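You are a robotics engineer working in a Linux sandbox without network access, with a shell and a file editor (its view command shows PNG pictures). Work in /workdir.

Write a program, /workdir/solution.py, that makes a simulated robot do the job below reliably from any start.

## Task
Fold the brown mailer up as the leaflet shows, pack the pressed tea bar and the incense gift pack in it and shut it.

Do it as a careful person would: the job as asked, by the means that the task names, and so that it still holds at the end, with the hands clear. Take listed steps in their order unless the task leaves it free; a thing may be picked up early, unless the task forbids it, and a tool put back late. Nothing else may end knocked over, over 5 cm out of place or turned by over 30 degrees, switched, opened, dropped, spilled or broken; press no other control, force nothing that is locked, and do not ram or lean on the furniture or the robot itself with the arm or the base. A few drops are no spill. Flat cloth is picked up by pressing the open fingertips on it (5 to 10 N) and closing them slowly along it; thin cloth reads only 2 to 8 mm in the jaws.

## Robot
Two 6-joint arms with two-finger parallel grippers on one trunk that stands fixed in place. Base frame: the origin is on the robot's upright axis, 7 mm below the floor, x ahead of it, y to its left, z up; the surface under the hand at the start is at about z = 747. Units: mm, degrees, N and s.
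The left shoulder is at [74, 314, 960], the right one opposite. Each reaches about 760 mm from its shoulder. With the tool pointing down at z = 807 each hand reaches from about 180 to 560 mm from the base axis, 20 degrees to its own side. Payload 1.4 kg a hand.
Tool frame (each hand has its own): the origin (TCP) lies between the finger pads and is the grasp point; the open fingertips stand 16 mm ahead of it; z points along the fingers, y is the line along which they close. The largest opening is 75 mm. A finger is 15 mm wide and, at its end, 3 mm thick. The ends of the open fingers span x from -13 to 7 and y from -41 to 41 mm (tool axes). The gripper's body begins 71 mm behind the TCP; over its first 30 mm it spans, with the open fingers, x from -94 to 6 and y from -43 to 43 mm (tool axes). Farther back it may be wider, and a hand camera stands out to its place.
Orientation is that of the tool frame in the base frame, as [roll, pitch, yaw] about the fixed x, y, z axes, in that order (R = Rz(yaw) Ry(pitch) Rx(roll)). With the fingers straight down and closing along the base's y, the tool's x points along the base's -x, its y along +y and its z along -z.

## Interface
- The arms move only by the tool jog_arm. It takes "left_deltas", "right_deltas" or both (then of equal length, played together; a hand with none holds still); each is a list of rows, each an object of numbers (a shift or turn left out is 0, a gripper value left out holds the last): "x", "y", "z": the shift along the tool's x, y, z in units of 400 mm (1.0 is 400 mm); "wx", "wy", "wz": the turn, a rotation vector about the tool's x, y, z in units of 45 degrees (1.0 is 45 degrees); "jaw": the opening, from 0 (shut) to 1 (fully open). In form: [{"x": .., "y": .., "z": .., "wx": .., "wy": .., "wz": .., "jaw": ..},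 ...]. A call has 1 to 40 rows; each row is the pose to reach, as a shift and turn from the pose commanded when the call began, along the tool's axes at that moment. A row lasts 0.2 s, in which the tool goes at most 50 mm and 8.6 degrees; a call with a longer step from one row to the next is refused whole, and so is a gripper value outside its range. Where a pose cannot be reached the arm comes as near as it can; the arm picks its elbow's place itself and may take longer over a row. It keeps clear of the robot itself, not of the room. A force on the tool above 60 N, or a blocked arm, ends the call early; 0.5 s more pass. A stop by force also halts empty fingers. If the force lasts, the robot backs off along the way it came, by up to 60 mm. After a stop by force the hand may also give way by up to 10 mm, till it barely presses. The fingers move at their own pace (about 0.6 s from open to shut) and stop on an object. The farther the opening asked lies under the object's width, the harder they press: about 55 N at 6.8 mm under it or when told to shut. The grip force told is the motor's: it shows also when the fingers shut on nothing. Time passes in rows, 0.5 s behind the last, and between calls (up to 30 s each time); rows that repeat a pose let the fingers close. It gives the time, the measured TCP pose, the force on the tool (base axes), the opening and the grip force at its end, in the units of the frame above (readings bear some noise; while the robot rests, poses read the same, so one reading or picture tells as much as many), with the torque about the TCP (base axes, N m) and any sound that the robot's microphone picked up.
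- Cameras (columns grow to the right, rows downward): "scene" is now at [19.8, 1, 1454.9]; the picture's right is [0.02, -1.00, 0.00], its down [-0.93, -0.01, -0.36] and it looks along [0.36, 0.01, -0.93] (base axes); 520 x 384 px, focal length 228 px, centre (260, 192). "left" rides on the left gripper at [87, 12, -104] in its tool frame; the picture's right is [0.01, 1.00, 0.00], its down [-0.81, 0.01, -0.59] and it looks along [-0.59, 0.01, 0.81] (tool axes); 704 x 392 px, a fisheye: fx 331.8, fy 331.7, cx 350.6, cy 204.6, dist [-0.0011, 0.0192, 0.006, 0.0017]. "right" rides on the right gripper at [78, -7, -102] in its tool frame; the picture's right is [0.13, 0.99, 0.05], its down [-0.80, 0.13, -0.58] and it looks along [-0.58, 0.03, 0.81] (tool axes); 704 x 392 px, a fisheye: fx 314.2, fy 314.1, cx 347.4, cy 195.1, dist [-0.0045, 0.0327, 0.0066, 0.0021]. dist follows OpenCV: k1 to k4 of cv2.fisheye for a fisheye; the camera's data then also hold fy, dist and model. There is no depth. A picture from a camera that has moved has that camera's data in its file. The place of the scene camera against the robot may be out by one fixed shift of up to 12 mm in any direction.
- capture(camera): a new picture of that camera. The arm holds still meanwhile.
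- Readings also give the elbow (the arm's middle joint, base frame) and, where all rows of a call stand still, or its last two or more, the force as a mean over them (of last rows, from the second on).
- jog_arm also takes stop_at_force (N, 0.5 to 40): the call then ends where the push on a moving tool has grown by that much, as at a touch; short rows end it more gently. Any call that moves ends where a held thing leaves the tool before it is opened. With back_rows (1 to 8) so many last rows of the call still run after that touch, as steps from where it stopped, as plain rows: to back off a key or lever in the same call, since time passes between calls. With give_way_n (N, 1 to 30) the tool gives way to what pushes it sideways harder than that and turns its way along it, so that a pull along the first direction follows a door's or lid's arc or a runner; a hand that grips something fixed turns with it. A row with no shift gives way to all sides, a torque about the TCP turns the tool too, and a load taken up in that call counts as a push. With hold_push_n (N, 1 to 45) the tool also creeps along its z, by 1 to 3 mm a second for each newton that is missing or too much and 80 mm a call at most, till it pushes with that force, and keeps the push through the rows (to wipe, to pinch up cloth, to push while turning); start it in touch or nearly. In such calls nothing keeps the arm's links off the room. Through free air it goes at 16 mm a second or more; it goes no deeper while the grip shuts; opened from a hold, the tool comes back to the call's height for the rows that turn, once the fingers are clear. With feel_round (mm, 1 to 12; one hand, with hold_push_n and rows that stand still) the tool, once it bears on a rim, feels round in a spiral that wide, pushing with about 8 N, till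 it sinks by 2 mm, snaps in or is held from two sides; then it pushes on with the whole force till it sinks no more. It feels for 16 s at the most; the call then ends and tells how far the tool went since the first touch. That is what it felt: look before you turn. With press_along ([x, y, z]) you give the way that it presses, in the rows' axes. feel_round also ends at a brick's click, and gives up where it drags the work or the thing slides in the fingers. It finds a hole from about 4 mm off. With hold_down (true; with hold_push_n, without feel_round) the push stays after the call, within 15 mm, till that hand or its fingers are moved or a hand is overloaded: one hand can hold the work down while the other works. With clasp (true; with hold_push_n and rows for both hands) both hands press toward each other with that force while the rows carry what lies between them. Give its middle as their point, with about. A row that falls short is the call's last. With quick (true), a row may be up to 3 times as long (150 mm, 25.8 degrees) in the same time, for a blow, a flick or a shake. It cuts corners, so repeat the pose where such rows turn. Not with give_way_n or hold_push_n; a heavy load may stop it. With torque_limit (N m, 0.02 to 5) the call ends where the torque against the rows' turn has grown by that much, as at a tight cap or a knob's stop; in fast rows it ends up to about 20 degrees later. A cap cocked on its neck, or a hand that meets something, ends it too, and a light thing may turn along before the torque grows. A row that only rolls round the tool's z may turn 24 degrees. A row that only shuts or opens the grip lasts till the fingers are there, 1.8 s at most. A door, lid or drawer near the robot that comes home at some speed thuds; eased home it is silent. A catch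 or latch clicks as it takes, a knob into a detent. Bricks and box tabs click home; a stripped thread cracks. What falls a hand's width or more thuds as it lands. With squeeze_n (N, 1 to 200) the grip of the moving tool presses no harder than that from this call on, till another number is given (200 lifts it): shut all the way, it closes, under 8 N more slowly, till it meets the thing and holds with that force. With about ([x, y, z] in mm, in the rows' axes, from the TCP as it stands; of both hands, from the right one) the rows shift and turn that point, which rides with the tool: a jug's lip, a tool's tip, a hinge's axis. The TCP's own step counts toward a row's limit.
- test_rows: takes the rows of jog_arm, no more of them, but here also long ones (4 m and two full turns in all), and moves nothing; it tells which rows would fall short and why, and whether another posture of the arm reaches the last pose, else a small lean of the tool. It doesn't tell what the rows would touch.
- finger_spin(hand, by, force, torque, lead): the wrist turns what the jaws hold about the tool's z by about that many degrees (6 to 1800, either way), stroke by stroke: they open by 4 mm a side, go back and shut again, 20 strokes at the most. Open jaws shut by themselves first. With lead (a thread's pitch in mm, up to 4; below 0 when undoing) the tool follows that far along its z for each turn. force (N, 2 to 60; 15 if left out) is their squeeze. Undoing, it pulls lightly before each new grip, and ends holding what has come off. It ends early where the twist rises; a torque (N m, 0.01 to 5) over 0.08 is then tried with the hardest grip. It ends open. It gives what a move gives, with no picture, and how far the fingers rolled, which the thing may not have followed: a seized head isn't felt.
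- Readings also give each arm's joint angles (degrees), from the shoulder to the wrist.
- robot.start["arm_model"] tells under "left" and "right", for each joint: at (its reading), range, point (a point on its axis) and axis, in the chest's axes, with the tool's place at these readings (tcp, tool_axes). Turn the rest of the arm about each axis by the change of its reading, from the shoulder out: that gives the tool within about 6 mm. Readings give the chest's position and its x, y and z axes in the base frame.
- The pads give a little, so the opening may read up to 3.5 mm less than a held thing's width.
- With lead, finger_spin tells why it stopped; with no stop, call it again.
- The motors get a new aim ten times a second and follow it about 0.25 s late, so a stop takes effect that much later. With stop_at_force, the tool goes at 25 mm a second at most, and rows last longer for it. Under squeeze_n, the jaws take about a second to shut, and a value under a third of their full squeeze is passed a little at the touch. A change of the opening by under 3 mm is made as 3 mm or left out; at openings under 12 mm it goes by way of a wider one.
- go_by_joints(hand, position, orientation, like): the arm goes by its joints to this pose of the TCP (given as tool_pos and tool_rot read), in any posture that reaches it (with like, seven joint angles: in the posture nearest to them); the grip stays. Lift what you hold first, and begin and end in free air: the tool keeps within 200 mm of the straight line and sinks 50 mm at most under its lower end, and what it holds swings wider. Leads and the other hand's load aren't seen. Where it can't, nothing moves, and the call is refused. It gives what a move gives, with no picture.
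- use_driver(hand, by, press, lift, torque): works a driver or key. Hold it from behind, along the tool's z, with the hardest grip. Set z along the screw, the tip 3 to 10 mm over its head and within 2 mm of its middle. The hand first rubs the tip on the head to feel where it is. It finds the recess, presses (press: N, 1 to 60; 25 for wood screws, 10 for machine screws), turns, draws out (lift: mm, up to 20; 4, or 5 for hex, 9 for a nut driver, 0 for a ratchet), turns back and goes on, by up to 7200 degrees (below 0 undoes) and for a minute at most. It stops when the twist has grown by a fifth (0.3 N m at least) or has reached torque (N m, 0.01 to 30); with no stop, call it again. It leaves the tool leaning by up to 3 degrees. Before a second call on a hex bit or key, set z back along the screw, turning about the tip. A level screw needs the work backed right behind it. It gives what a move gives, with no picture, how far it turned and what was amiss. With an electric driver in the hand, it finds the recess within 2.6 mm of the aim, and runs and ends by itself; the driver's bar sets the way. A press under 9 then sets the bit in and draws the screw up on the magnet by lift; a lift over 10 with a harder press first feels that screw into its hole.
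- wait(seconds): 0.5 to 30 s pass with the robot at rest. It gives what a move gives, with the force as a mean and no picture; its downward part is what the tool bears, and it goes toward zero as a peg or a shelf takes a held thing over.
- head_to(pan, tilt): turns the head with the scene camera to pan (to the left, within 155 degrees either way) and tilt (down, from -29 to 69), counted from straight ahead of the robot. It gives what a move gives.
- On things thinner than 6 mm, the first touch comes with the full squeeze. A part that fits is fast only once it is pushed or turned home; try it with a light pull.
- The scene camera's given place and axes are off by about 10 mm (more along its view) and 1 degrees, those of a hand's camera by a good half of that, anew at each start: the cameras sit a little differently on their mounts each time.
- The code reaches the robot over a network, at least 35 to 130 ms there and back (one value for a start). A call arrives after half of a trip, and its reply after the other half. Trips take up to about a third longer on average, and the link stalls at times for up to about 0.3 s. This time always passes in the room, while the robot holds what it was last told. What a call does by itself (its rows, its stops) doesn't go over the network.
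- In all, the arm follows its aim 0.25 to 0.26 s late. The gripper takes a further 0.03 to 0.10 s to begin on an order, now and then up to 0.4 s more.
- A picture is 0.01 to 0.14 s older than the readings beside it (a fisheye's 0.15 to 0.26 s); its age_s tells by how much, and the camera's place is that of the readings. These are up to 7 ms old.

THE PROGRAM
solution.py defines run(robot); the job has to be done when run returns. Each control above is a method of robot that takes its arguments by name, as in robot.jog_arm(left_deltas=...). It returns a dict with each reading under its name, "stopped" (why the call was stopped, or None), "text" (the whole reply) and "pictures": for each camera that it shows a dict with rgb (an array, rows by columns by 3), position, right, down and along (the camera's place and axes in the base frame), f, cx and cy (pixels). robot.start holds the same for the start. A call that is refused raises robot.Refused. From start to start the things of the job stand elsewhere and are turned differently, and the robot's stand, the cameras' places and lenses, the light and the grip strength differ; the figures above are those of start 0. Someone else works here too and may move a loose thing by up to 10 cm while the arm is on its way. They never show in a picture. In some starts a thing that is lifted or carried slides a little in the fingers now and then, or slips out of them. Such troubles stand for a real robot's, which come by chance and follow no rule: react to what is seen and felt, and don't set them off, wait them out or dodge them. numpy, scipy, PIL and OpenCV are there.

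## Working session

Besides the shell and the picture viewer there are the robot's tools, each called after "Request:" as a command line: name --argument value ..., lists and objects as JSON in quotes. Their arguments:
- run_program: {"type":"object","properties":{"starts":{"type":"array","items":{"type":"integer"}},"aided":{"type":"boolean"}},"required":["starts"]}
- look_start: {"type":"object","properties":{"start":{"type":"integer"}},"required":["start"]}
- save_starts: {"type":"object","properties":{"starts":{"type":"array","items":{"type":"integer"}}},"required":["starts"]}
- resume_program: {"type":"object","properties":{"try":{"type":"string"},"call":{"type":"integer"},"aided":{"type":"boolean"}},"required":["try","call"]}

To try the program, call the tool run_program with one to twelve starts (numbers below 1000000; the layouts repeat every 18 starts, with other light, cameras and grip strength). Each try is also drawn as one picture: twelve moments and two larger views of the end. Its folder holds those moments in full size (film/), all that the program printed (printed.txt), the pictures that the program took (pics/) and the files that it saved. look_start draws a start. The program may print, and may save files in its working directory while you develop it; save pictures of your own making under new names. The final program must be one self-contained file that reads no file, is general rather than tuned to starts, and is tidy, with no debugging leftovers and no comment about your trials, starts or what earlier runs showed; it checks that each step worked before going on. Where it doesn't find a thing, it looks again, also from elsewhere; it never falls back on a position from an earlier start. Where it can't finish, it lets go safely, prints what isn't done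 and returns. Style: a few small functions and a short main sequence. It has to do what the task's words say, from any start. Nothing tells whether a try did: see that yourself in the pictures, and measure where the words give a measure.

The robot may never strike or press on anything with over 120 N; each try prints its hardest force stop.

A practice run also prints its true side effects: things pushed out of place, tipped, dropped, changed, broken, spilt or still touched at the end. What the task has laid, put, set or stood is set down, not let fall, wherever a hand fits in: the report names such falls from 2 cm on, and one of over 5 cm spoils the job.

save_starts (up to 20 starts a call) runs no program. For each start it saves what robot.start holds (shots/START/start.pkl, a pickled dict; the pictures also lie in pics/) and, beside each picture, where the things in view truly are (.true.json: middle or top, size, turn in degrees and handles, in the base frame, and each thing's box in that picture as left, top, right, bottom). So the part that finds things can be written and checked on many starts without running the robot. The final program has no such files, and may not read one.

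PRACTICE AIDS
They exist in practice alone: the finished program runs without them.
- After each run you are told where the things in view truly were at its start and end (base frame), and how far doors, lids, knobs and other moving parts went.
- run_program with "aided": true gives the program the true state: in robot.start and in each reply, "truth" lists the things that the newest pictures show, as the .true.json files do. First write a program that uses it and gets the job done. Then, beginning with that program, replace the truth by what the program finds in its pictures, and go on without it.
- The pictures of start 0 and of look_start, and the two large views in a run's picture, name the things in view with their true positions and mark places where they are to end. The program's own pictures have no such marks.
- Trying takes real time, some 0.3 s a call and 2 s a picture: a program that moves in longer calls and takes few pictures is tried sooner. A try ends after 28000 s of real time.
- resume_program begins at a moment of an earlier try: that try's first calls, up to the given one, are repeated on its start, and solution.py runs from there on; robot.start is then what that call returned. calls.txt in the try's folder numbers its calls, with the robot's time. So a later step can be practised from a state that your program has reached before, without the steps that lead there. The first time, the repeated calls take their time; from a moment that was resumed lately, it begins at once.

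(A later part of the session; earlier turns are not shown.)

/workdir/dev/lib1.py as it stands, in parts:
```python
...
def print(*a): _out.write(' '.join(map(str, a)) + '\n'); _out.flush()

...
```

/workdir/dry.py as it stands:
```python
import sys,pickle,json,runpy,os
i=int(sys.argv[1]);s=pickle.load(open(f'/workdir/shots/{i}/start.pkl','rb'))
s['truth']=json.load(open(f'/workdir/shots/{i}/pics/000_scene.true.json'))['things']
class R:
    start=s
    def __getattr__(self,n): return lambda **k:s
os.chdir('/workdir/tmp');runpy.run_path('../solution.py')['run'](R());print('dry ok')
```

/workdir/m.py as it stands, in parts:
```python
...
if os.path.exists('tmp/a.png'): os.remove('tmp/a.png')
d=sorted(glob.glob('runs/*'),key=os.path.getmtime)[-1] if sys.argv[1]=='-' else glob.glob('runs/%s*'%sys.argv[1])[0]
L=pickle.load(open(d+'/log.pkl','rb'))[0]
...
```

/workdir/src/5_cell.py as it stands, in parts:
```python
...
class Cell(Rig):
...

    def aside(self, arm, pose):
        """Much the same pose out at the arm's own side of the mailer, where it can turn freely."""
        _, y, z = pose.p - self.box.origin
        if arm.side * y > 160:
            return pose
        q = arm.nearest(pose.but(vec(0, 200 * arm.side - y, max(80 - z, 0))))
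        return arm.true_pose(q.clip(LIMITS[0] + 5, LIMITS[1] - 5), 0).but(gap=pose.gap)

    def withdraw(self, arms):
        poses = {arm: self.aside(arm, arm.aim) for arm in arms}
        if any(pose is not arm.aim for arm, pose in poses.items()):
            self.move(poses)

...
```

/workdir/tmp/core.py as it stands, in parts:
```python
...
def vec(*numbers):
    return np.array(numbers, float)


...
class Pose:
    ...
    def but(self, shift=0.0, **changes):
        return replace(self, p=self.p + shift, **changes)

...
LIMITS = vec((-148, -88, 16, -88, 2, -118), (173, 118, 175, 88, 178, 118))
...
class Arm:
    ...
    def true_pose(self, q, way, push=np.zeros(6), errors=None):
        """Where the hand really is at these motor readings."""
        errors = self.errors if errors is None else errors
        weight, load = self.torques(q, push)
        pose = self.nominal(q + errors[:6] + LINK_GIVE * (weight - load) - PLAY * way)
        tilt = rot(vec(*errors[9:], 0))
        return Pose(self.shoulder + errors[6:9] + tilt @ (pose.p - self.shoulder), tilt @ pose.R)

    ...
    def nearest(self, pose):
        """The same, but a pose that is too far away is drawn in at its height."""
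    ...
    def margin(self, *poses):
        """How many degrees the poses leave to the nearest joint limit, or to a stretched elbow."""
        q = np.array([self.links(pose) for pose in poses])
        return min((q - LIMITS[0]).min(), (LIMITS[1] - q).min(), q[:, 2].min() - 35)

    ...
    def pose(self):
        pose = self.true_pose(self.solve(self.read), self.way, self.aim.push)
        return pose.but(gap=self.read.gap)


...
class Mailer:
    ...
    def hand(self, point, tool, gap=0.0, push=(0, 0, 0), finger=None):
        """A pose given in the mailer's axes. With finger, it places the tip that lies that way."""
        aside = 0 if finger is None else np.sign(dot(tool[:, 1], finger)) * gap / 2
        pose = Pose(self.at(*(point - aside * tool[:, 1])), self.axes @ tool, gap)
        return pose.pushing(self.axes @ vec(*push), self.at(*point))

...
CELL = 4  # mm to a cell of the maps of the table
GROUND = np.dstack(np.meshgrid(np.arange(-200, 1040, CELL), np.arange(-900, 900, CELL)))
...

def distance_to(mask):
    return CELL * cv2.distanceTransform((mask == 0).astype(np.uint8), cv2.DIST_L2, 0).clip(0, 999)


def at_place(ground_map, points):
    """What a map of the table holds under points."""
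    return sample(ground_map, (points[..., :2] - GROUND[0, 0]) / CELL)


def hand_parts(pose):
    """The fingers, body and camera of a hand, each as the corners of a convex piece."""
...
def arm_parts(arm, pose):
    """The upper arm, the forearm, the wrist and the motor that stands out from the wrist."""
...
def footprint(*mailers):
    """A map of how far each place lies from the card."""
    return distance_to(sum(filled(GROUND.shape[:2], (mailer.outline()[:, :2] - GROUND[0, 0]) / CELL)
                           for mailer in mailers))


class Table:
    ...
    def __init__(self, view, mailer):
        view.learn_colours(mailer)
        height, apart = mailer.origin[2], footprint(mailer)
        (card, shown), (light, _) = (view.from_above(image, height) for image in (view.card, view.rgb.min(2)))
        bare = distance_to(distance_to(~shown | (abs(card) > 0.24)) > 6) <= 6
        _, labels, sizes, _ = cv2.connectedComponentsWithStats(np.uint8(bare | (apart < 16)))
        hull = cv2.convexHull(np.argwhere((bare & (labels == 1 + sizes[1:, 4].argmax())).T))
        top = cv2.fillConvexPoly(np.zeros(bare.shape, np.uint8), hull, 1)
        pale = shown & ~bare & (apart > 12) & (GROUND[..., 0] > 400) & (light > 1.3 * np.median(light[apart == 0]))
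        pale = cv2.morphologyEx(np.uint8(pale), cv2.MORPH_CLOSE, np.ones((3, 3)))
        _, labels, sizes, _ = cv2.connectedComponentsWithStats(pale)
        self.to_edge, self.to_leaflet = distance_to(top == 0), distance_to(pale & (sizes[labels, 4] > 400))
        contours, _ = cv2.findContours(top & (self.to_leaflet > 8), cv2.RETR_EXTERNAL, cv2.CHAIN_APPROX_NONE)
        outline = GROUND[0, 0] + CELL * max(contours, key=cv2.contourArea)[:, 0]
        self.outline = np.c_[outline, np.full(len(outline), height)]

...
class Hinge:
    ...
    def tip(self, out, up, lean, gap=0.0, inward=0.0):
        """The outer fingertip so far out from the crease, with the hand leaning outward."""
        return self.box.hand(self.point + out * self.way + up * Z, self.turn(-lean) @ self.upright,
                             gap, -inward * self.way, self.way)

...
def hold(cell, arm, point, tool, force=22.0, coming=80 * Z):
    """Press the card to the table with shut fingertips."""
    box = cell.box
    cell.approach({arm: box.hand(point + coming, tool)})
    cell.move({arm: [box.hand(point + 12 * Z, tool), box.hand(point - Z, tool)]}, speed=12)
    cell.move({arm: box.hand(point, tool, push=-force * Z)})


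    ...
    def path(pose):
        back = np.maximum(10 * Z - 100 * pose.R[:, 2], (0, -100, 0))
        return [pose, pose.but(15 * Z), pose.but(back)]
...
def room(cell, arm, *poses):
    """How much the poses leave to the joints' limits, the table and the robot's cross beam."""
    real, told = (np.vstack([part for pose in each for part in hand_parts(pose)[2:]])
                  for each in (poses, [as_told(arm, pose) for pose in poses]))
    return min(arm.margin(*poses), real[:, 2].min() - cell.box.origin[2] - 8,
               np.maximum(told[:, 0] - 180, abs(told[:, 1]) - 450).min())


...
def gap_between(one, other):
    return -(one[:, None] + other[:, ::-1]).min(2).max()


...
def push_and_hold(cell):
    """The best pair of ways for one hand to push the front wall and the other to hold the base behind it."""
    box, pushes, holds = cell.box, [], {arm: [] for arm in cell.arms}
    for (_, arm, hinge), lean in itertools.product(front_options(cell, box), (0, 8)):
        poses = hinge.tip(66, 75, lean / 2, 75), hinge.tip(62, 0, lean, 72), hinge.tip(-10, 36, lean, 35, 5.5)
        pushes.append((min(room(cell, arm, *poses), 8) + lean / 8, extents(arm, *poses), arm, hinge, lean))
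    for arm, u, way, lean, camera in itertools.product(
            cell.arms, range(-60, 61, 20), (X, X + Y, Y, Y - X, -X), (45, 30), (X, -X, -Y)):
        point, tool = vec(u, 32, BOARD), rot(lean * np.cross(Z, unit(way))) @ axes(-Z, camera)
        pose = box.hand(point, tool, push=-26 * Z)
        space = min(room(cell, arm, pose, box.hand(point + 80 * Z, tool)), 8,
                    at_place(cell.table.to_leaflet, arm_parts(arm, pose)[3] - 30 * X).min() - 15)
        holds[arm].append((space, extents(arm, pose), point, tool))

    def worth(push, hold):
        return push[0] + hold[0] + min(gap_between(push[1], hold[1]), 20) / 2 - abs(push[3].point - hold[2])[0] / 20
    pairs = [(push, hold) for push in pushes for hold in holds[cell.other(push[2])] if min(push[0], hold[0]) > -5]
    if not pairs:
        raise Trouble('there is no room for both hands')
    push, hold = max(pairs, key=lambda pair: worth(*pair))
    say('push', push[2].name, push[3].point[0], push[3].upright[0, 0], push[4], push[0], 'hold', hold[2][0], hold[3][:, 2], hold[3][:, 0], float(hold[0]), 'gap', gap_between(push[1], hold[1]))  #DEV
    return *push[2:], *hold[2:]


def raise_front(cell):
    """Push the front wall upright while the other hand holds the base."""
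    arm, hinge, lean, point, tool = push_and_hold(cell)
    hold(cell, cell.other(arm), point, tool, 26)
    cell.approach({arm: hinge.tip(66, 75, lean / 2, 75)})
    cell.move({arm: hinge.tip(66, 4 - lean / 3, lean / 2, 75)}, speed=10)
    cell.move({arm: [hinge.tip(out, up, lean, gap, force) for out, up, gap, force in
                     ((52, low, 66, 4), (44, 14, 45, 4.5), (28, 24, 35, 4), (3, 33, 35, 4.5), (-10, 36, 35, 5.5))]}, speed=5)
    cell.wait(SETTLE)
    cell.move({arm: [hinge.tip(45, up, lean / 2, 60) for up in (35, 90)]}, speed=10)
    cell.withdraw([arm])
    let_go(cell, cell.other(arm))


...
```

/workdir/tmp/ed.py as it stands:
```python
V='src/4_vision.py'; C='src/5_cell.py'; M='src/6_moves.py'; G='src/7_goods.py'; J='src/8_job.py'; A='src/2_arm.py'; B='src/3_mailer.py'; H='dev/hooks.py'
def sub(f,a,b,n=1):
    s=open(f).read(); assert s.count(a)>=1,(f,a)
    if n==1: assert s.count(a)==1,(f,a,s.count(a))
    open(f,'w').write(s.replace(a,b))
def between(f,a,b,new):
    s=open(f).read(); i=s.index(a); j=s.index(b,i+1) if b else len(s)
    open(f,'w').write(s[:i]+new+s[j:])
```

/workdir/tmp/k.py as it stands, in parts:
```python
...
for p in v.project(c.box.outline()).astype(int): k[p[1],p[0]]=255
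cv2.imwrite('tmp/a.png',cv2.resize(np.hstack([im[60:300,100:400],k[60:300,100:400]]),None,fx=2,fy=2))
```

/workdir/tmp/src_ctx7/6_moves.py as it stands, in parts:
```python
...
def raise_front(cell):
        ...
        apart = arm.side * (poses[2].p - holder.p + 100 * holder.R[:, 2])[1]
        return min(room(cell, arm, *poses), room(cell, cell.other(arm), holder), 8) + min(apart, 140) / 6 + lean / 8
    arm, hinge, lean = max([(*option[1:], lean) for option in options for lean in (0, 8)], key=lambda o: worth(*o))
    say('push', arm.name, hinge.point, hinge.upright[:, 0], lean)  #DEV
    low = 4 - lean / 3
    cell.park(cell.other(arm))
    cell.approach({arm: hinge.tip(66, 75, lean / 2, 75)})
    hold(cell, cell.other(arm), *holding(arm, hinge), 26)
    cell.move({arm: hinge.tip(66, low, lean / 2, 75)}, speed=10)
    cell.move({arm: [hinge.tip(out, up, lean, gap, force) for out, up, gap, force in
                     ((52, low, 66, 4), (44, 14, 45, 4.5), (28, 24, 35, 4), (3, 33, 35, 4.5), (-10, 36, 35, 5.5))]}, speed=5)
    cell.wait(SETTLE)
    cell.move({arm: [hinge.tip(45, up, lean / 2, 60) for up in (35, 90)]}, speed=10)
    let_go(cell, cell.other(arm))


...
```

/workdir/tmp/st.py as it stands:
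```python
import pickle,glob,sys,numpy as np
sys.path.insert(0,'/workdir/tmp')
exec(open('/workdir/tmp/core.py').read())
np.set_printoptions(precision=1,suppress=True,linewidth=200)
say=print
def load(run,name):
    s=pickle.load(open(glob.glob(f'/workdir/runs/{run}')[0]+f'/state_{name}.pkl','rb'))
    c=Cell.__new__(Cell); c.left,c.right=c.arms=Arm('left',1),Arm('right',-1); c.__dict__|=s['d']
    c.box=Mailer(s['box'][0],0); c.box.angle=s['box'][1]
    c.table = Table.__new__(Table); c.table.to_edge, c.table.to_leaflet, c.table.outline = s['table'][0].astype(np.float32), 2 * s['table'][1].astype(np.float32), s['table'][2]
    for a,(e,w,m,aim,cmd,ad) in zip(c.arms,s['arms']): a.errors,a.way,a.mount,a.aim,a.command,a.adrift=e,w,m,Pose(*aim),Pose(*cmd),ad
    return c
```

```bash
cd /workdir && python3 - <<'E'
import sys; sys.path.insert(0,'tmp')
from ed import *
sub(M,"hinge.tip(66, 4 - lean / 3, lean / 2, 75)","hinge.tip(66, low, lean / 2, 75)")
sub(M,"""= push_and_hold(cell)
""","""= push_and_hold(cell)
    low = 4 - lean / 3
""")
sub(M,"push[3].upright[0, 0], push[4], push[0],","round(push[3].upright[0, 0]), push[4], round(push[0]),")
sub(M,"'gap', gap_between(push[1], hold[1]))","'gap', round(gap_between(push[1], hold[1])))")
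E
./mk full; STOP=3 ./dd > /dev/null; cat tmp/d1.txt tmp/d2.txt | grep -v "places\|pry\|shove" | cut -c1-200
cat > tmp/c2.py <<'E'
exec(open('tmp/st.py').read())
import time
for run,p,yaw in (('055_start3',(339.3,-150.8),-126),('055_start6',(411,-10),110),('055_start8',(331,-93),-136),('055_start11',(391,-74),-76),('055_start0',(356,56),-102)):
    c=load(run,'room'); c.box.origin[:2]=p; c.box.angle['base']=yaw; t=time.time(); push_and_hold(c); print(time.time()-t)
E
python3 tmp/c2.py
```

```text
LAYOUT 0
    push left -30.0 -1 8 9 hold 40.0 [-0.7  0.  -0.7] [ 0. -1.  0.] 8.0 gap 26
   blank leaflet:-2(r[ 381 -217  897] f0 swing)
LAYOUT 1
    push right -75.0 -1 8 9 hold -20.0 [ 0.  -0.7 -0.7] [-1.  0.  0.] 8.0 gap 19
   blank leaflet:-2(r[ 411 -299  891] f0 swing)
LAYOUT 2
    push left 30.0 1 8 9 hold -40.0 [ 0.  -0.7 -0.7] [1. 0. 0.] 8.0 gap 24
LAYOUT 3
    push left -75.0 -1 8 9 hold 20.0 [-0.5  0.  -0.9] [ 0. -1.  0.] 8.0 gap 19
   blank leaflet:17(r[ 332 -414  891] f0 swing)
   carry margin:-3(r[337 104 815] f0 move)
LAYOUT 4
    push right -30.0 -1 8 9 hold 40.0 [ 0.  -0.7 -0.7] [-1.  0.  0.] 8.0 gap 21
LAYOUT 5
    push left 75.0 1 8 9 hold 0.0 [ 0.  -0.7 -0.7] [1. 0. 0.] 8.0 gap 29
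LAYOUT 6
    push right -75.0 1 0 8 hold 0.0 [-0.5 -0.5 -0.7] [ 0.9 -0.1 -0.5] 5.74621202466426 gap 13
   look/look leaflet:6(r[ 496 -240  837] f0 swing)
   look/look/withdraw leaflet:3(r[ 504 -238  833] f0 move)
   raise_front leaflet:-9(r[ 517 -238  822] f0 swing)
   raise_front/withdraw leaflet:3(r[ 504 -238  833] f0 move)
   blank leaflet:20(r[ 405 -325  892] f0 swing)
   raise_back leaflet:17(r[ 347 -232  746] f0 move)
LAYOUT 7
    push right 75.0 -1 8 9 hold 20.0 [ 0.7  0.  -0.7] [ 0. -1.  0.] 8.0 gap 20
LAYOUT 8
    push left -75.0 1 8 9 hold 20.0 [-0.4 -0.4 -0.9] [ 0.9 -0.1 -0.4] 8.0 gap 26
LAYOUT 9
    push left 75.0 1 8 9 hold 20.0 [ 0.  -0.7 -0.7] [1. 0. 0.] 8.0 gap 20
LAYOUT 10
    push left -75.0 1 8 9 hold -20.0 [-0.7  0.  -0.7] [ 0. -1.  0.] 8.0 gap 19
LAYOUT 11
    push right 75.0 -1 8 9 hold 20.0 [ 0.7  0.  -0.7] [ 0. -1.  0.] 8.0 gap 20
LAYOUT 12
    push right 30.0 -1 8 9 hold 20.0 [ 0.  -0.7 -0.7] [1. 0. 0.] 8.0 gap 19
LAYOUT 13
    push left -75.0 1 8 9 hold -20.0 [-0.7  0.  -0.7] [ 0. -1.  0.] 8.0 gap 20
   blank leaflet:2(r[ 450 -222  892] f0 swing)
LAYOUT 14
    push left 30.0 1 8 4 hold -40.0 [ 0.  -0.7 -0.7] [1. 0. 0.] 8.0 gap 28
   carry margin:-2(l[ 337 -101  818] f0 move)
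LAYOUT 15
    push right 30.0 1 8 9 hold -40.0 [ 0.7  0.  -0.7] [ 0. -1.  0.] 8.0 gap 26
   blank leaflet:-2(r[ 391 -310  897] f0 swing)
LAYOUT 16
    push right 30.0 1 8 9 hold -60.0 [ 0.7  0.  -0.7] [ 0. -1.  0.] 5.038896350320812 gap 40
LAYOUT 17
    push left -30.0 -1 8 9 hold 40.0 [-0.7  0.  -0.7] [ 0. -1.  0.] 8.0 gap 24
push left -30.0 1 8 9 hold 60.0 [-0.4 -0.4 -0.9] [ 0.9 -0.1 -0.4] 8.0 gap 21
1.297968864440918
push left 75.0 1 8 9 hold -40.0 [ 0.  -0.5 -0.9] [1. 0. 0.] 8.0 gap 21
1.194150447845459
push left -30.0 1 8 9 hold 0.0 [ 0.  -0.7 -0.7] [1. 0. 0.] 8.0 gap 17
1.299687385559082
push right 75.0 -1 8 9 hold 20.0 [ 0.7  0.  -0.7] [ 0. -1.  0.] 8.0 gap 19
1.2984824180603027
push left -75.0 1 8 9 hold -20.0 [-0.7  0.  -0.7] [ 0. -1.  0.] 8.0 gap 20
1.309213638305664
```

```bash
cd /workdir && python3 - <<'E'
import sys; sys.path.insert(0,'tmp')
from ed import *
between(C,"    def aside(","    def withdraw",'''    def off_leaflet(self, arm, pose):
        """How far a hand and its wrist stay from the leaflet, which leans back."""
        points = np.vstack(hand_parts(pose) + arm_parts(arm, pose)[2:])
        return at_place(self.table.to_leaflet, points - 0.3 * (points - self.box.origin)[:, 2:] * X).min()

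    def aside(self, arm, pose):
        """Much the same pose out at the arm's own side of the mailer, where it can turn freely."""
        _, y, z = pose.p - self.box.origin
        if arm.side * y > 160:
            return pose
        for back in range(0, 100, 20):
            q = arm.nearest(pose.but(vec(-back, 200 * arm.side - y, max(80 - z, 0))))
            outside = arm.true_pose(q.clip(LIMITS[0] + 5, LIMITS[1] - 5), 0).but(gap=pose.gap)
            if self.off_leaflet(arm, outside) > 25:
                break
        return outside

''')
sub(M,"""    return min(arm.margin(*poses), real[:, 2].min() - cell.box.origin[2] - 8,
""","""    return min(arm.margin(*poses), real[:, 2].min() - cell.box.origin[2] - 8,
               min(cell.off_leaflet(arm, pose) for pose in poses) - 4,
""")
sub(M,"the joints' limits, the table and the robot's cross beam","the joints' limits, the table, the leaflet and the robot's cross beam")
sub(M,"""        space = min(room(cell, arm, pose, box.hand(point + 80 * Z, tool)), 8,
                    at_place(cell.table.to_leaflet, arm_parts(arm, pose)[3] - 30 * X).min() - 15)
""","""        space = min(room(cell, arm, pose, box.hand(point + 80 * Z, tool)), 8)
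""")
sub(M,"hinge.tip(-10, 36, lean, 35, 5.5)\n","hinge.tip(-10, 36, lean, 35, 5.5)\n")
E
./mk full; ./dd > /dev/null; cat tmp/d1.txt tmp/d2.txt | grep -v "places\|pry\|shove\|push" | cut -c1-200; grep -A4 "LAYOUT 6" tmp/d1.txt
```

```text
LAYOUT 0
   blank leaflet:-2(r[ 381 -217  897] f0 swing)
LAYOUT 1
   blank leaflet:-2(r[ 411 -299  891] f0 swing)
LAYOUT 2
LAYOUT 3
   blank leaflet:17(r[ 332 -414  891] f0 swing)
   carry margin:-3(r[337 104 815] f0 move)
LAYOUT 4
LAYOUT 5
LAYOUT 6
   blank leaflet:20(r[ 405 -325  892] f0 swing)
   raise_back leaflet:17(r[ 347 -232  746] f0 move)
   fold_ear leaflet:20(r[ 478 -156  795] f0 swing)
   close_side/bend_side beam:0(r[376 -72 793] f10 move)
   wing/fold_wing leaflet:6(r[ 469 -142  845] f0 swing)
LAYOUT 7
LAYOUT 8
LAYOUT 9
LAYOUT 10
LAYOUT 11
   pick margin:-3(r[ 587 -379  754] f0 move)
LAYOUT 12
LAYOUT 13
   blank leaflet:2(r[ 450 -222  892] f0 swing)
LAYOUT 14
   carry margin:-2(l[ 337 -101  818] f0 move)
LAYOUT 15
   blank leaflet:-2(r[ 391 -310  897] f0 swing)
LAYOUT 16
LAYOUT 17
LAYOUT 6
    places [372.   4.] [426.  24.]
    pry left [ 75.  -54.    1.5] [1. 0. 0.] 8.400868508627184
    push right -75.0 1 0 8 hold 0.0 [-0.5 -0.5 -0.7] [ 0.9 -0.1 -0.5] 5.74621202466426 gap 13
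   blank leaflet:20(r[ 405 -325  892] f0 swing)
```

```bash
cd /workdir && cat > tmp/c3.py <<'E'
exec(open('tmp/st.py').read())
ims=[]
for d in sorted(glob.glob('runs/%s*'%sys.argv[1])):
    try: c=load(d[5:],'cal')
    except Exception as e: print(d,e); continue
    im=np.zeros(GROUND.shape[:2]+(3,),np.uint8); im[c.table.to_edge>0]=(120,60,0); im[c.table.to_leaflet==0]=255; im[footprint(c.box)==0]=(0,140,255)
    im=np.ascontiguousarray(im.transpose(1,0,2)[::-1,::-1][:240]); cv2.putText(im,d[5:],(5,230),0,.5,(0,255,0)); ims.append(im)
ims+=[0*ims[0]]*(-len(ims)%3)
cv2.imwrite('tmp/a.png',cv2.resize(np.vstack([np.hstack(ims[i:i+3]) for i in range(0,len(ims),3)]),None,fx=.7,fy=.7))
E
python3 tmp/c3.py "05[45]"
```

```text
(no output)
```

View /workdir/tmp/a.png

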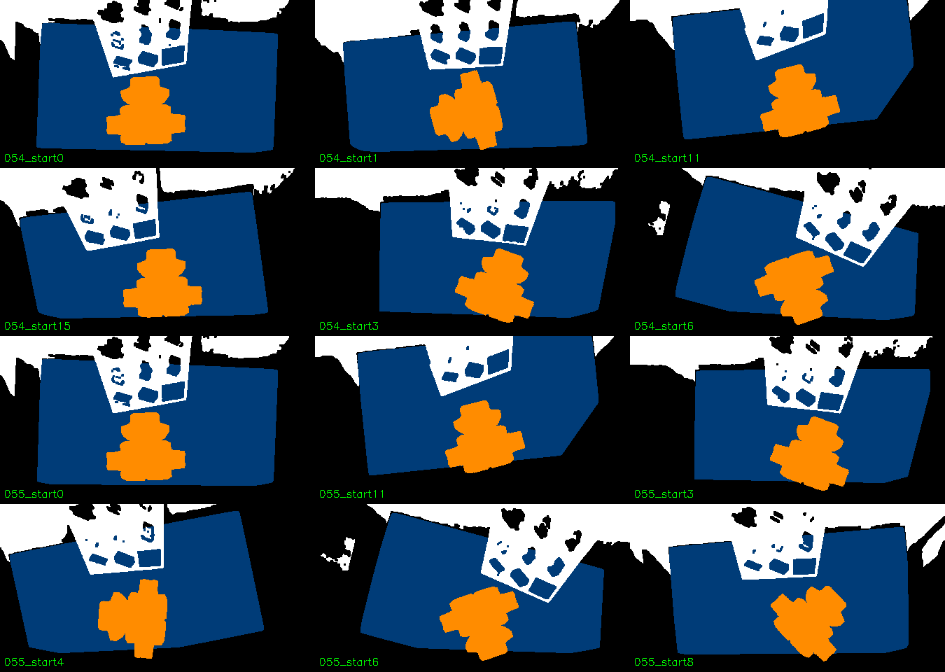

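```bash
cd /workdir && python3 - <<'E'
import sys; sys.path.insert(0,'tmp')
from ed import *
between(V,"        _, labels, sizes, _ = cv2.connectedComponentsWithStats(pale)","        self.outline = np.c_",'''        leaflet = cv2.fillPoly(0 * pale, [patch for patch in patches(pale) if cv2.contourArea(patch) > 400], 1)
        self.to_edge, self.to_leaflet = distance_to(top == 0), distance_to(leaflet)
        outline = GROUND[0, 0] + CELL * max(patches(top & (self.to_leaflet > 8)), key=cv2.contourArea)[:, 0]
''')
sub(V,"def distance_to(mask):","""def patches(mask):
    return cv2.findContours(mask, cv2.RETR_EXTERNAL, cv2.CHAIN_APPROX_NONE)[0]


def distance_to(mask):""")
E
./mk full; python3 -c "
import cv2,numpy as np
print(cv2.fillPoly(np.zeros((4,4),np.uint8),[],1).sum())"; STOP=1 python3 tmp/dry.py "[0]"
```

```text
0
LAYOUT 0
    places [352. -16.] [430.   0.]
```

Request:
run_program --starts '[3,11,1,15,2,5]' --aided true

```text
start 3: the program ran to its end; ended at 1341 s after 613 calls; force stops 0; side effects: none; picture: runs/056_start3/film.png
truly, at the start (base frame, mm): brown mailer middle [305.0, -127.0, 742.0], turned -110.0 degrees; pressed tea bar middle [335.0, -452.0, 749.0], turned -140.0 degrees; brown mailer inside top [309.0, -129.0, 744.0], turned -110.0 degrees; incense gift pack middle [317.0, 190.0, 750.0], turned 128.0 degrees; brown mailer left front ear middle [267.0, 12.0, 742.0], turned to -0.0 degrees (shut 90.0, open 0.0); brown mailer left outer wall middle [348.0, -7.0, 742.0], turned to -0.0 degrees (shut 90.0, open 0.0); brown mailer left wall top middle [359.0, 24.0, 742.0], turned to 0.0 degrees (shut 90.0, open 0.0); brown mailer right inner wall middle [240.0, -309.0, 742.0], turned to 0.0 degrees (shut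 90.0, open 0.0); brown mailer right wall top middle [251.0, -279.0, 742.0], turned to 0.0 degrees (shut 90.0, open 0.0); brown mailer left inner wall middle [370.0, 55.0, 742.0], turned to 0.0 degrees (shut 90.0, open 0.0); brown mailer right outer wall middle [262.0, -248.0, 742.0], turned to -0.0 degrees (shut 90.0, open 0.0); brown mailer right back ear middle [343.0, -267.0, 742.0], turned to 0.0 degrees (shut 90.0, open 0.0); brown mailer front wall middle [227.0, -99.0, 742.0], turned to 0.0 degrees (shut 90.0, open 0.0); brown mailer right front ear middle [188.0, -211.0, 742.0], turned to -0.0 degrees (shut 90.0, open 0.0); brown mailer left back ear middle [422.0, -43.0, 742.0], turned to 0.0 degrees (shut 90.0, open 0.0); brown mailer right lid wing middle [425.0, -285.0, 742.0], turned to 0.0 degrees (shut 90.0, open 0.0)
truly, at the end (base frame, mm): brown mailer right wall top middle [389.0, -97.0, 801.0], turned to 90.7 degrees (shut 90.0, open 0.0); brown mailer left wall top middle [393.0, 93.0, 801.0], turned to 94.9 degrees (shut 90.0, open 0.0); brown mailer right outer wall middle [389.0, -101.0, 772.0], turned to 89.5 degrees (shut 90.0, open 0.0); brown mailer left outer wall middle [393.0, 96.0, 772.0], turned to 89.6 degrees (shut 90.0, open 0.0); brown mailer right inner wall middle [389.0, -94.0, 772.0], turned to 88.6 degrees (shut 90.0, open 0.0); brown mailer right lid wing middle [390.0, -90.0, 777.0], turned to 89.0 degrees (shut 90.0, open 0.0); brown mailer left inner wall middle [393.0, 90.0, 772.0], turned to 85.4 degrees (shut 90.0, open 0.0); brown mailer left lid wing middle [394.0, 85.0, 777.0], turned to 88.1 degrees (shut 90.0, open 0.0)
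truly, parts that move: brown mailer left front ear turns from 90 (shut) to 0 (open) degrees: -0 at the start, -12.1 to 149.6 on the way, 89.5 at the end; brown mailer left outer wall turns from 90 (shut) to 0 (open) degrees: -0 at the start, -0 to 90.6 on the way, 89.6 at the end; brown mailer left wall top turns from 90 (shut) to 0 (open) degrees: 0 at the start, 0 to 99.4 on the way, 94.9 at the end; brown mailer right inner wall turns from 90 (shut) to 0 (open) degrees: 0 at the start, 0 to 110 on the way, 88.6 at the end; brown mailer right wall top turns from 90 (shut) to 0 (open) degrees: 0 at the start, 0 to 91.9 on the way, 90.7 at the end; brown mailer left inner wall turns from 90 (shut) to 0 (open) degrees: 0 at the start, 0 to 109.1 on the way, 85.4 at the end; brown mailer right outer wall turns from 90 (shut) to 0 (open) degrees: -0 at the start, -0 to 92.1 on the way, 89.5 at the end; brown mailer right back ear turns from 90 (shut) to 0 (open) degrees: 0 at the start, -2.2 to 143.3 on the way, 89.5 at the end

start 11: the program ran to its end; ended at 1328 s after 588 calls; force stops 0; side effects: none; picture: runs/056_start11/film.png
truly, at the start (base frame, mm): brown mailer middle [386.0, -73.0, 741.0], turned -76.0 degrees; pressed tea bar middle [614.0, -383.0, 748.0], turned -92.0 degrees; brown mailer inside top [390.0, -72.0, 742.0], turned -76.0 degrees; incense gift pack middle [452.0, 282.0, 748.0], turned 163.0 degrees; brown mailer right front ear middle [336.0, -209.0, 741.0], turned to -0.0 degrees (shut 90.0, open 0.0); brown mailer right inner wall middle [434.0, -261.0, 741.0], turned to 0.0 degrees (shut 90.0, open 0.0); brown mailer right wall top middle [426.0, -229.0, 741.0], turned to 0.0 degrees (shut 90.0, open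 0.0); brown mailer left inner wall middle [338.0, 114.0, 741.0], turned to 0.0 degrees (shut 90.0, open 0.0); brown mailer right outer wall middle [418.0, -197.0, 741.0], turned to -0.0 degrees (shut 90.0, open 0.0); brown mailer left wall top middle [346.0, 82.0, 741.0], turned to 0.0 degrees (shut 90.0, open 0.0)
truly, at the end (base frame, mm): brown mailer right wall top middle [395.0, -100.0, 800.0], turned to 90.2 degrees (shut 90.0, open 0.0); brown mailer left wall top middle [393.0, 91.0, 800.0], turned to 90.3 degrees (shut 90.0, open 0.0); brown mailer right outer wall middle [395.0, -103.0, 770.0], turned to 89.5 degrees (shut 90.0, open 0.0); brown mailer left outer wall middle [392.0, 94.0, 770.0], turned to 89.5 degrees (shut 90.0, open 0.0); brown mailer right inner wall middle [395.0, -96.0, 771.0], turned to 89.1 degrees (shut 90.0, open 0.0); brown mailer right lid wing middle [396.0, -92.0, 776.0], turned to 89.0 degrees (shut 90.0, open 0.0); brown mailer left inner wall middle [393.0, 87.0, 771.0], turned to 89.0 degrees (shut 90.0, open 0.0)
truly, parts that move: brown mailer right front ear turns from 90 (shut) to 0 (open) degrees: -0 at the start, -6.7 to 147.6 on the way, 89.5 at the end; brown mailer right inner wall turns from 90 (shut) to 0 (open) degrees: 0 at the start, 0 to 110 on the way, 89.1 at the end; brown mailer right wall top turns from 90 (shut) to 0 (open) degrees: 0 at the start, 0 to 94.1 on the way, 90.2 at the end; brown mailer left inner wall turns from 90 (shut) to 0 (open) degrees: 0 at the start, 0 to 111.7 on the way, 89 at the end; brown mailer right outer wall turns from 90 (shut) to 0 (open) degrees: -0 at the start, -0 to 92.5 on the way, 89.5 at the end; brown mailer left wall top turns from 90 (shut) to 0 (open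) degrees: 0 at the start, 0 to 99.5 on the way, 90.3 at the end; brown mailer front wall turns from 90 (shut) to 0 (open) degrees: -0 at the start, -0 to 139.5 on the way, 89.2 at the end; brown mailer right back ear turns from 90 (shut) to 0 (open) degrees: 0 at the start, 0 to 142 on the way, 89.5 at the end

start 1: the program ran to its end; ended at 1259 s after 588 calls; force stops 0; side effects: none; picture: runs/056_start1/film.png
truly, at the start (base frame, mm): brown mailer middle [406.0, -38.0, 742.0], turned 14.0 degrees; pressed tea bar middle [395.0, -266.0, 749.0], turned 169.0 degrees; brown mailer inside top [405.0, -34.0, 744.0], turned 14.0 degrees; incense gift pack middle [306.0, 420.0, 750.0], turned -38.0 degrees; brown mailer tuck flap middle [345.0, 198.0, 742.0], turned to -0.0 degrees (shut 90.0, open 0.0); brown mailer left front ear middle [311.0, -147.0, 742.0], turned to -0.0 degrees (shut 90.0, open 0.0); brown mailer left outer wall middle [282.0, -70.0, 742.0], turned to -0.0 degrees (shut 90.0, open 0.0); brown mailer lid middle [364.0, 122.0, 742.0], turned to -0.0 degrees (shut 90.0, open 0.0); brown mailer left wall top middle [250.0, -78.0, 742.0], turned to 0.0 degrees (shut 90.0, open 0.0); brown mailer left inner wall middle [219.0, -86.0, 742.0], turned to 0.0 degrees (shut 90.0, open 0.0); brown mailer front wall middle [426.0, -118.0, 742.0], turned to 0.0 degrees (shut 90.0, open 0.0); brown mailer left back ear middle [270.0, 12.0, 742.0], turned to 0.0 degrees (shut 90.0, open 0.0); brown mailer left lid wing middle [259.0, 96.0, 742.0], turned to 0.0 degrees (shut 90.0, open 0.0); brown mailer right lid wing middle [469.0, 150.0, 742.0], turned to 0.0 degrees (shut 90.0, open 0.0); brown mailer back wall middle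 [385.0, 43.0, 742.0], turned to -0.0 degrees (shut 90.0, open 0.0); brown mailer right back ear middle [500.0, 71.0, 742.0], turned to 0.0 degrees (shut 90.0, open 0.0)
truly, at the end (base frame, mm): brown mailer left wall top middle [397.0, 100.0, 801.0], turned to 90.3 degrees (shut 90.0, open 0.0); brown mailer right wall top middle [385.0, -90.0, 801.0], turned to 90.4 degrees (shut 90.0, open 0.0); brown mailer left outer wall middle [397.0, 104.0, 772.0], turned to 89.5 degrees (shut 90.0, open 0.0); brown mailer left inner wall middle [396.0, 97.0, 772.0], turned to 89.5 degrees (shut 90.0, open 0.0); brown mailer right outer wall middle [385.0, -93.0, 772.0], turned to 89.5 degrees (shut 90.0, open 0.0); brown mailer right inner wall middle [386.0, -86.0, 772.0], turned to 89.0 degrees (shut 90.0, open 0.0); brown mailer right lid wing middle [387.0, -82.0, 777.0], turned to 89.0 degrees (shut 90.0, open 0.0)
truly, parts that move: brown mailer tuck flap turns from 90 (shut) to 0 (open) degrees: -0 at the start, -0 to 117.2 on the way, 88.3 at the end; brown mailer left front ear turns from 90 (shut) to 0 (open) degrees: -0 at the start, -7.2 to 148.5 on the way, 90 at the end; brown mailer left outer wall turns from 90 (shut) to 0 (open) degrees: -0 at the start, -0 to 90.9 on the way, 89.5 at the end; brown mailer lid turns from 90 (shut) to 0 (open) degrees: -0 at the start, -5.6 to 91.3 on the way, 91.2 at the end; brown mailer left wall top turns from 90 (shut) to 0 (open) degrees: 0 at the start, 0 to 99.7 on the way, 90.3 at the end; brown mailer left inner wall turns from 90 (shut) to 0 (open) degrees: 0 at the start, 0 to 113.6 on the way, 89.5 at the end; brown mailer front wall turns from 90 (shut) to 0 (open) degrees: 0 at the start, 0 to 139.8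 on the way, 89.2 at the end; brown mailer left back ear turns from 90 (shut) to 0 (open) degrees: 0 at the start, 0 to 146.7 on the way, 89.5 at the end

start 15: the program ran to its end; ended at 425 s after 198 calls; force stops 0; side effects: none; picture: runs/056_start15/film.png
truly, at the start (base frame, mm): brown mailer middle [311.0, -31.0, 749.0], turned -88.0 degrees; pressed tea bar middle [225.0, 351.0, 756.0], turned -180.0 degrees; brown mailer inside top [315.0, -31.0, 750.0], turned -88.0 degrees; incense gift pack middle [577.0, -173.0, 756.0], turned 33.0 degrees; brown mailer left inner wall middle [303.0, 162.0, 749.0], turned to 0.0 degrees (shut 90.0, open 0.0); brown mailer left wall top middle [304.0, 130.0, 749.0], turned to 0.0 degrees (shut 90.0, open 0.0); brown mailer left outer wall middle [306.0, 97.0, 749.0], turned to -0.0 degrees (shut 90.0, open 0.0); brown mailer left back ear middle [388.0, 91.0, 749.0], turned to 0.0 degrees (shut 90.0, open 0.0); brown mailer left front ear middle [224.0, 84.0, 749.0], turned to -0.0 degrees (shut 90.0, open 0.0); brown mailer left lid wing middle [472.0, 84.0, 749.0], turned to 0.0 degrees (shut 90.0, open 0.0); brown mailer right inner wall middle [318.0, -224.0, 749.0], turned to 0.0 degrees (shut 90.0, open 0.0); brown mailer back wall middle [394.0, -28.0, 749.0], turned to -0.0 degrees (shut 90.0, open 0.0); brown mailer lid middle [476.0, -24.0, 749.0], turned to -0.0 degrees (shut 90.0, open 0.0); brown mailer right wall top middle [317.0, -192.0, 749.0], turned to 0.0 degrees (shut 90.0, open 0.0); brown mailer front wall middle [228.0, -34.0, 749.0], turned to 0.0 degrees (shut 90.0, open 0.0); brown mailer right outer wall middle [316.0, -159.0, 749.0], turned to -0.0 degrees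 (shut 90.0, open 0.0)
truly, at the end (base frame, mm): brown mailer middle [328.0, 20.0, 749.0], turned -71.0 degrees; pressed tea bar middle [225.0, 351.0, 756.0], turned -180.0 degrees; brown mailer inside top [331.0, 21.0, 751.0], turned -71.0 degrees; incense gift pack middle [397.0, -410.0, 756.0], turned 0.0 degrees; brown mailer right inner wall middle [391.0, -162.0, 749.0], turned to 0.0 degrees (shut 90.0, open 0.0); brown mailer right wall top middle [381.0, -132.0, 749.0], turned to -0.0 degrees (shut 90.0, open 0.0); brown mailer right outer wall middle [370.0, -101.0, 749.0], turned to 0.0 degrees (shut 90.0, open 0.0); brown mailer left lid wing middle [448.0, 177.0, 749.0], turned to 0.0 degrees (shut 90.0, open 0.0); brown mailer right front ear middle [289.0, -119.0, 749.0], turned to 0.1 degrees (shut 90.0, open 0.0); brown mailer left back ear middle [366.0, 159.0, 749.0], turned to 0.0 degrees (shut 90.0, open 0.0); brown mailer left inner wall middle [264.0, 202.0, 749.0], turned to -0.1 degrees (shut 90.0, open 0.0); brown mailer right back ear middle [444.0, -65.0, 749.0], turned to 0.0 degrees (shut 90.0, open 0.0); brown mailer left wall top middle [274.0, 172.0, 749.0], turned to -0.0 degrees (shut 90.0, open 0.0); brown mailer left outer wall middle [285.0, 141.0, 749.0], turned to 0.0 degrees (shut 90.0, open 0.0); brown mailer right lid wing middle [520.0, -27.0, 749.0], turned to 0.0 degrees (shut 90.0, open 0.0); brown mailer lid middle [484.0, 75.0, 749.0], turned to 0.0 degrees (shut 90.0, open 0.0)
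truly, parts that move: brown mailer left inner wall turns from 90 (shut) to 0 (open) degrees: 0 at the start, -0.1 to 0 on the way, -0.1 at the end; brown mailer left wall top turns from 90 (shut) to 0 (open) degrees: 0 at the start, 0 to 0 on the way, -0 at the end; brown mailer left outer wall turns from 90 (shut) to 0 (open) degrees: -0 at the start, -0 to 0.2 on the way, 0 at the end; brown mailer left back ear turns from 90 (shut) to 0 (open) degrees: 0 at the start, 0 to 0 on the way, 0 at the end; brown mailer left front ear turns from 90 (shut) to 0 (open) degrees: -0 at the start, -0 to -0 on the way, 0 at the end; brown mailer left lid wing turns from 90 (shut) to 0 (open) degrees: 0 at the start, 0 to 0 on the way, 0 at the end; brown mailer right inner wall turns from 90 (shut) to 0 (open) degrees: 0 at the start, -0.1 to 0 on the way, 0 at the end; brown mailer back wall turns from 90 (shut) to 0 (open) degrees: -0 at the start, -0 to -0 on the way, -0 at the end

start 2: the program ran to its end; ended at 1334 s after 616 calls; force stops 0; side effects: none; picture: runs/056_start2/film.png
truly, at the start (base frame, mm): brown mailer middle [444.0, -54.0, 750.0], turned -170.0 degrees; pressed tea bar middle [344.0, 205.0, 757.0], turned -137.0 degrees; brown mailer inside top [444.0, -58.0, 751.0], turned -170.0 degrees; incense gift pack middle [316.0, -364.0, 757.0], turned -124.0 degrees; brown mailer right back ear middle [340.0, -154.0, 750.0], turned to 0.0 degrees (shut 90.0, open 0.0); brown mailer right wall top middle [285.0, -80.0, 750.0], turned to 0.0 degrees (shut 90.0, open 0.0); brown mailer right inner wall middle [253.0, -86.0, 750.0], turned to 0.0 degrees (shut 90.0, open 0.0); brown mailer right outer wall middle [317.0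, -75.0, 750.0], turned to -0.0 degrees (shut 90.0, open 0.0); brown mailer right lid wing middle [364.0, -235.0, 750.0], turned to 0.0 degrees (shut 90.0, open 0.0); brown mailer back wall middle [458.0, -136.0, 750.0], turned to -0.0 degrees (shut 90.0, open 0.0); brown mailer right front ear middle [313.0, 8.0, 750.0], turned to -0.0 degrees (shut 90.0, open 0.0); brown mailer lid middle [471.0, -217.0, 750.0], turned to -0.0 degrees (shut 90.0, open 0.0); brown mailer tuck flap middle [484.0, -294.0, 750.0], turned to -0.0 degrees (shut 90.0, open 0.0); brown mailer front wall middle [430.0, 29.0, 750.0], turned to 0.0 degrees (shut 90.0, open 0.0); brown mailer left back ear middle [574.0, -115.0, 750.0], turned to 0.0 degrees (shut 90.0, open 0.0); brown mailer left lid wing middle [578.0, -199.0, 750.0], turned to 0.0 degrees (shut 90.0, open 0.0)
truly, at the end (base frame, mm): brown mailer right wall top middle [392.0, -102.0, 809.0], turned to 90.6 degrees (shut 90.0, open 0.0); brown mailer left wall top middle [393.0, 89.0, 809.0], turned to 92.5 degrees (shut 90.0, open 0.0); brown mailer right outer wall middle [392.0, -105.0, 780.0], turned to 89.5 degrees (shut 90.0, open 0.0); brown mailer right inner wall middle [392.0, -98.0, 780.0], turned to 88.7 degrees (shut 90.0, open 0.0); brown mailer left outer wall middle [393.0, 92.0, 780.0], turned to 89.5 degrees (shut 90.0, open 0.0); brown mailer right lid wing middle [393.0, -94.0, 785.0], turned to 89.0 degrees (shut 90.0, open 0.0); brown mailer left inner wall middle [393.0, 85.0, 780.0], turned to 86.9 degrees (shut 90.0, open 0.0); brown mailer front wall middle [338.0, -6.0, 779.0], turned to 89.2 degrees (shut 90.0, open 0.0); brown mailer tuck flap middle [341.0, -6.0, 778.0], turned to 88.2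 degrees (shut 90.0, open 0.0)
truly, parts that move: brown mailer right back ear turns from 90 (shut) to 0 (open) degrees: 0 at the start, 0 to 139 on the way, 89.5 at the end; brown mailer right wall top turns from 90 (shut) to 0 (open) degrees: 0 at the start, 0 to 99.6 on the way, 90.6 at the end; brown mailer right inner wall turns from 90 (shut) to 0 (open) degrees: 0 at the start, 0 to 108 on the way, 88.7 at the end; brown mailer right outer wall turns from 90 (shut) to 0 (open) degrees: -0 at the start, -0 to 92.3 on the way, 89.5 at the end; brown mailer right lid wing turns from 90 (shut) to 0 (open) degrees: 0 at the start, 0 to 147.6 on the way, 89 at the end; brown mailer back wall turns from 90 (shut) to 0 (open) degrees: -0 at the start, -0.1 to 127.3 on the way, 91.2 at the end; brown mailer right front ear turns from 90 (shut) to 0 (open) degrees: -0 at the start, -7.8 to 150.1 on the way, 89.5 at the end; brown mailer lid turns from 90 (shut) to 0 (open) degrees: -0 at the start, -4.9 to 91.3 on the way, 91.3 at the end

start 5: the program ran to its end; ended at 1304 s after 591 calls; force stops 0; side effects: none; picture: runs/056_start5/film.png
truly, at the start (base frame, mm): brown mailer middle [474.0, 10.0, 732.0], turned 140.0 degrees; pressed tea bar middle [391.0, -323.0, 739.0], turned 26.0 degrees; brown mailer inside top [472.0, 6.0, 733.0], turned 140.0 degrees; incense gift pack middle [259.0, 338.0, 739.0], turned 53.0 degrees; brown mailer tuck flap middle [318.0, -178.0, 732.0], turned to -0.0 degrees (shut 90.0, open 0.0); brown mailer lid middle [368.0, -118.0, 732.0], turned to -0.0 degrees (shut 90.0, open 0.0); brown mailer right inner wall middle [325.0, 133.0, 732.0], turned to 0.0 degrees (shut 90.0, open 0.0);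 brown mailer right lid wing middle [285.0, -49.0, 732.0], turned to 0.0 degrees (shut 90.0, open 0.0); brown mailer right wall top middle [350.0, 112.0, 732.0], turned to 0.0 degrees (shut 90.0, open 0.0); brown mailer right outer wall middle [376.0, 91.0, 732.0], turned to -0.0 degrees (shut 90.0, open 0.0); brown mailer back wall middle [421.0, -55.0, 732.0], turned to -0.0 degrees (shut 90.0, open 0.0); brown mailer right back ear middle [330.0, 22.0, 732.0], turned to 0.0 degrees (shut 90.0, open 0.0); brown mailer left lid wing middle [452.0, -187.0, 732.0], turned to 0.0 degrees (shut 90.0, open 0.0); brown mailer right front ear middle [435.0, 148.0, 732.0], turned to -0.0 degrees (shut 90.0, open 0.0); brown mailer left back ear middle [513.0, -129.0, 732.0], turned to 0.0 degrees (shut 90.0, open 0.0); brown mailer front wall middle [527.0, 74.0, 732.0], turned to 0.0 degrees (shut 90.0, open 0.0)
truly, at the end (base frame, mm): brown mailer right wall top middle [392.0, -100.0, 791.0], turned to 90.6 degrees (shut 90.0, open 0.0); brown mailer left wall top middle [389.0, 90.0, 791.0], turned to 90.1 degrees (shut 90.0, open 0.0); brown mailer right outer wall middle [392.0, -104.0, 761.0], turned to 89.5 degrees (shut 90.0, open 0.0); brown mailer right inner wall middle [392.0, -96.0, 762.0], turned to 88.7 degrees (shut 90.0, open 0.0); brown mailer right lid wing middle [393.0, -92.0, 767.0], turned to 89.0 degrees (shut 90.0, open 0.0); brown mailer left outer wall middle [389.0, 93.0, 761.0], turned to 89.5 degrees (shut 90.0, open 0.0); brown mailer left inner wall middle [389.0, 86.0, 762.0], turned to 89.2 degrees (shut 90.0, open 0.0)
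truly, parts that move: brown mailer tuck flap turns from 90 (shut) to 0 (open) degrees: -0 at the start, -0 to 120.2 on the way, 88.3 at the end; brown mailer lid turns from 90 (shut) to 0 (open) degrees: -0 at the start, -6.5 to 91.3 on the way, 91.3 at the end; brown mailer right inner wall turns from 90 (shut) to 0 (open) degrees: 0 at the start, 0 to 110.4 on the way, 88.7 at the end; brown mailer right lid wing turns from 90 (shut) to 0 (open) degrees: 0 at the start, 0 to 148.5 on the way, 89 at the end; brown mailer right wall top turns from 90 (shut) to 0 (open) degrees: 0 at the start, 0 to 94 on the way, 90.6 at the end; brown mailer right outer wall turns from 90 (shut) to 0 (open) degrees: -0 at the start, -0 to 92.7 on the way, 89.5 at the end; brown mailer back wall turns from 90 (shut) to 0 (open) degrees: -0 at the start, -0 to 126.7 on the way, 91.2 at the end; brown mailer right back ear turns from 90 (shut) to 0 (open) degrees: 0 at the start, 0 to 143.1 on the way, 90 at the end
```

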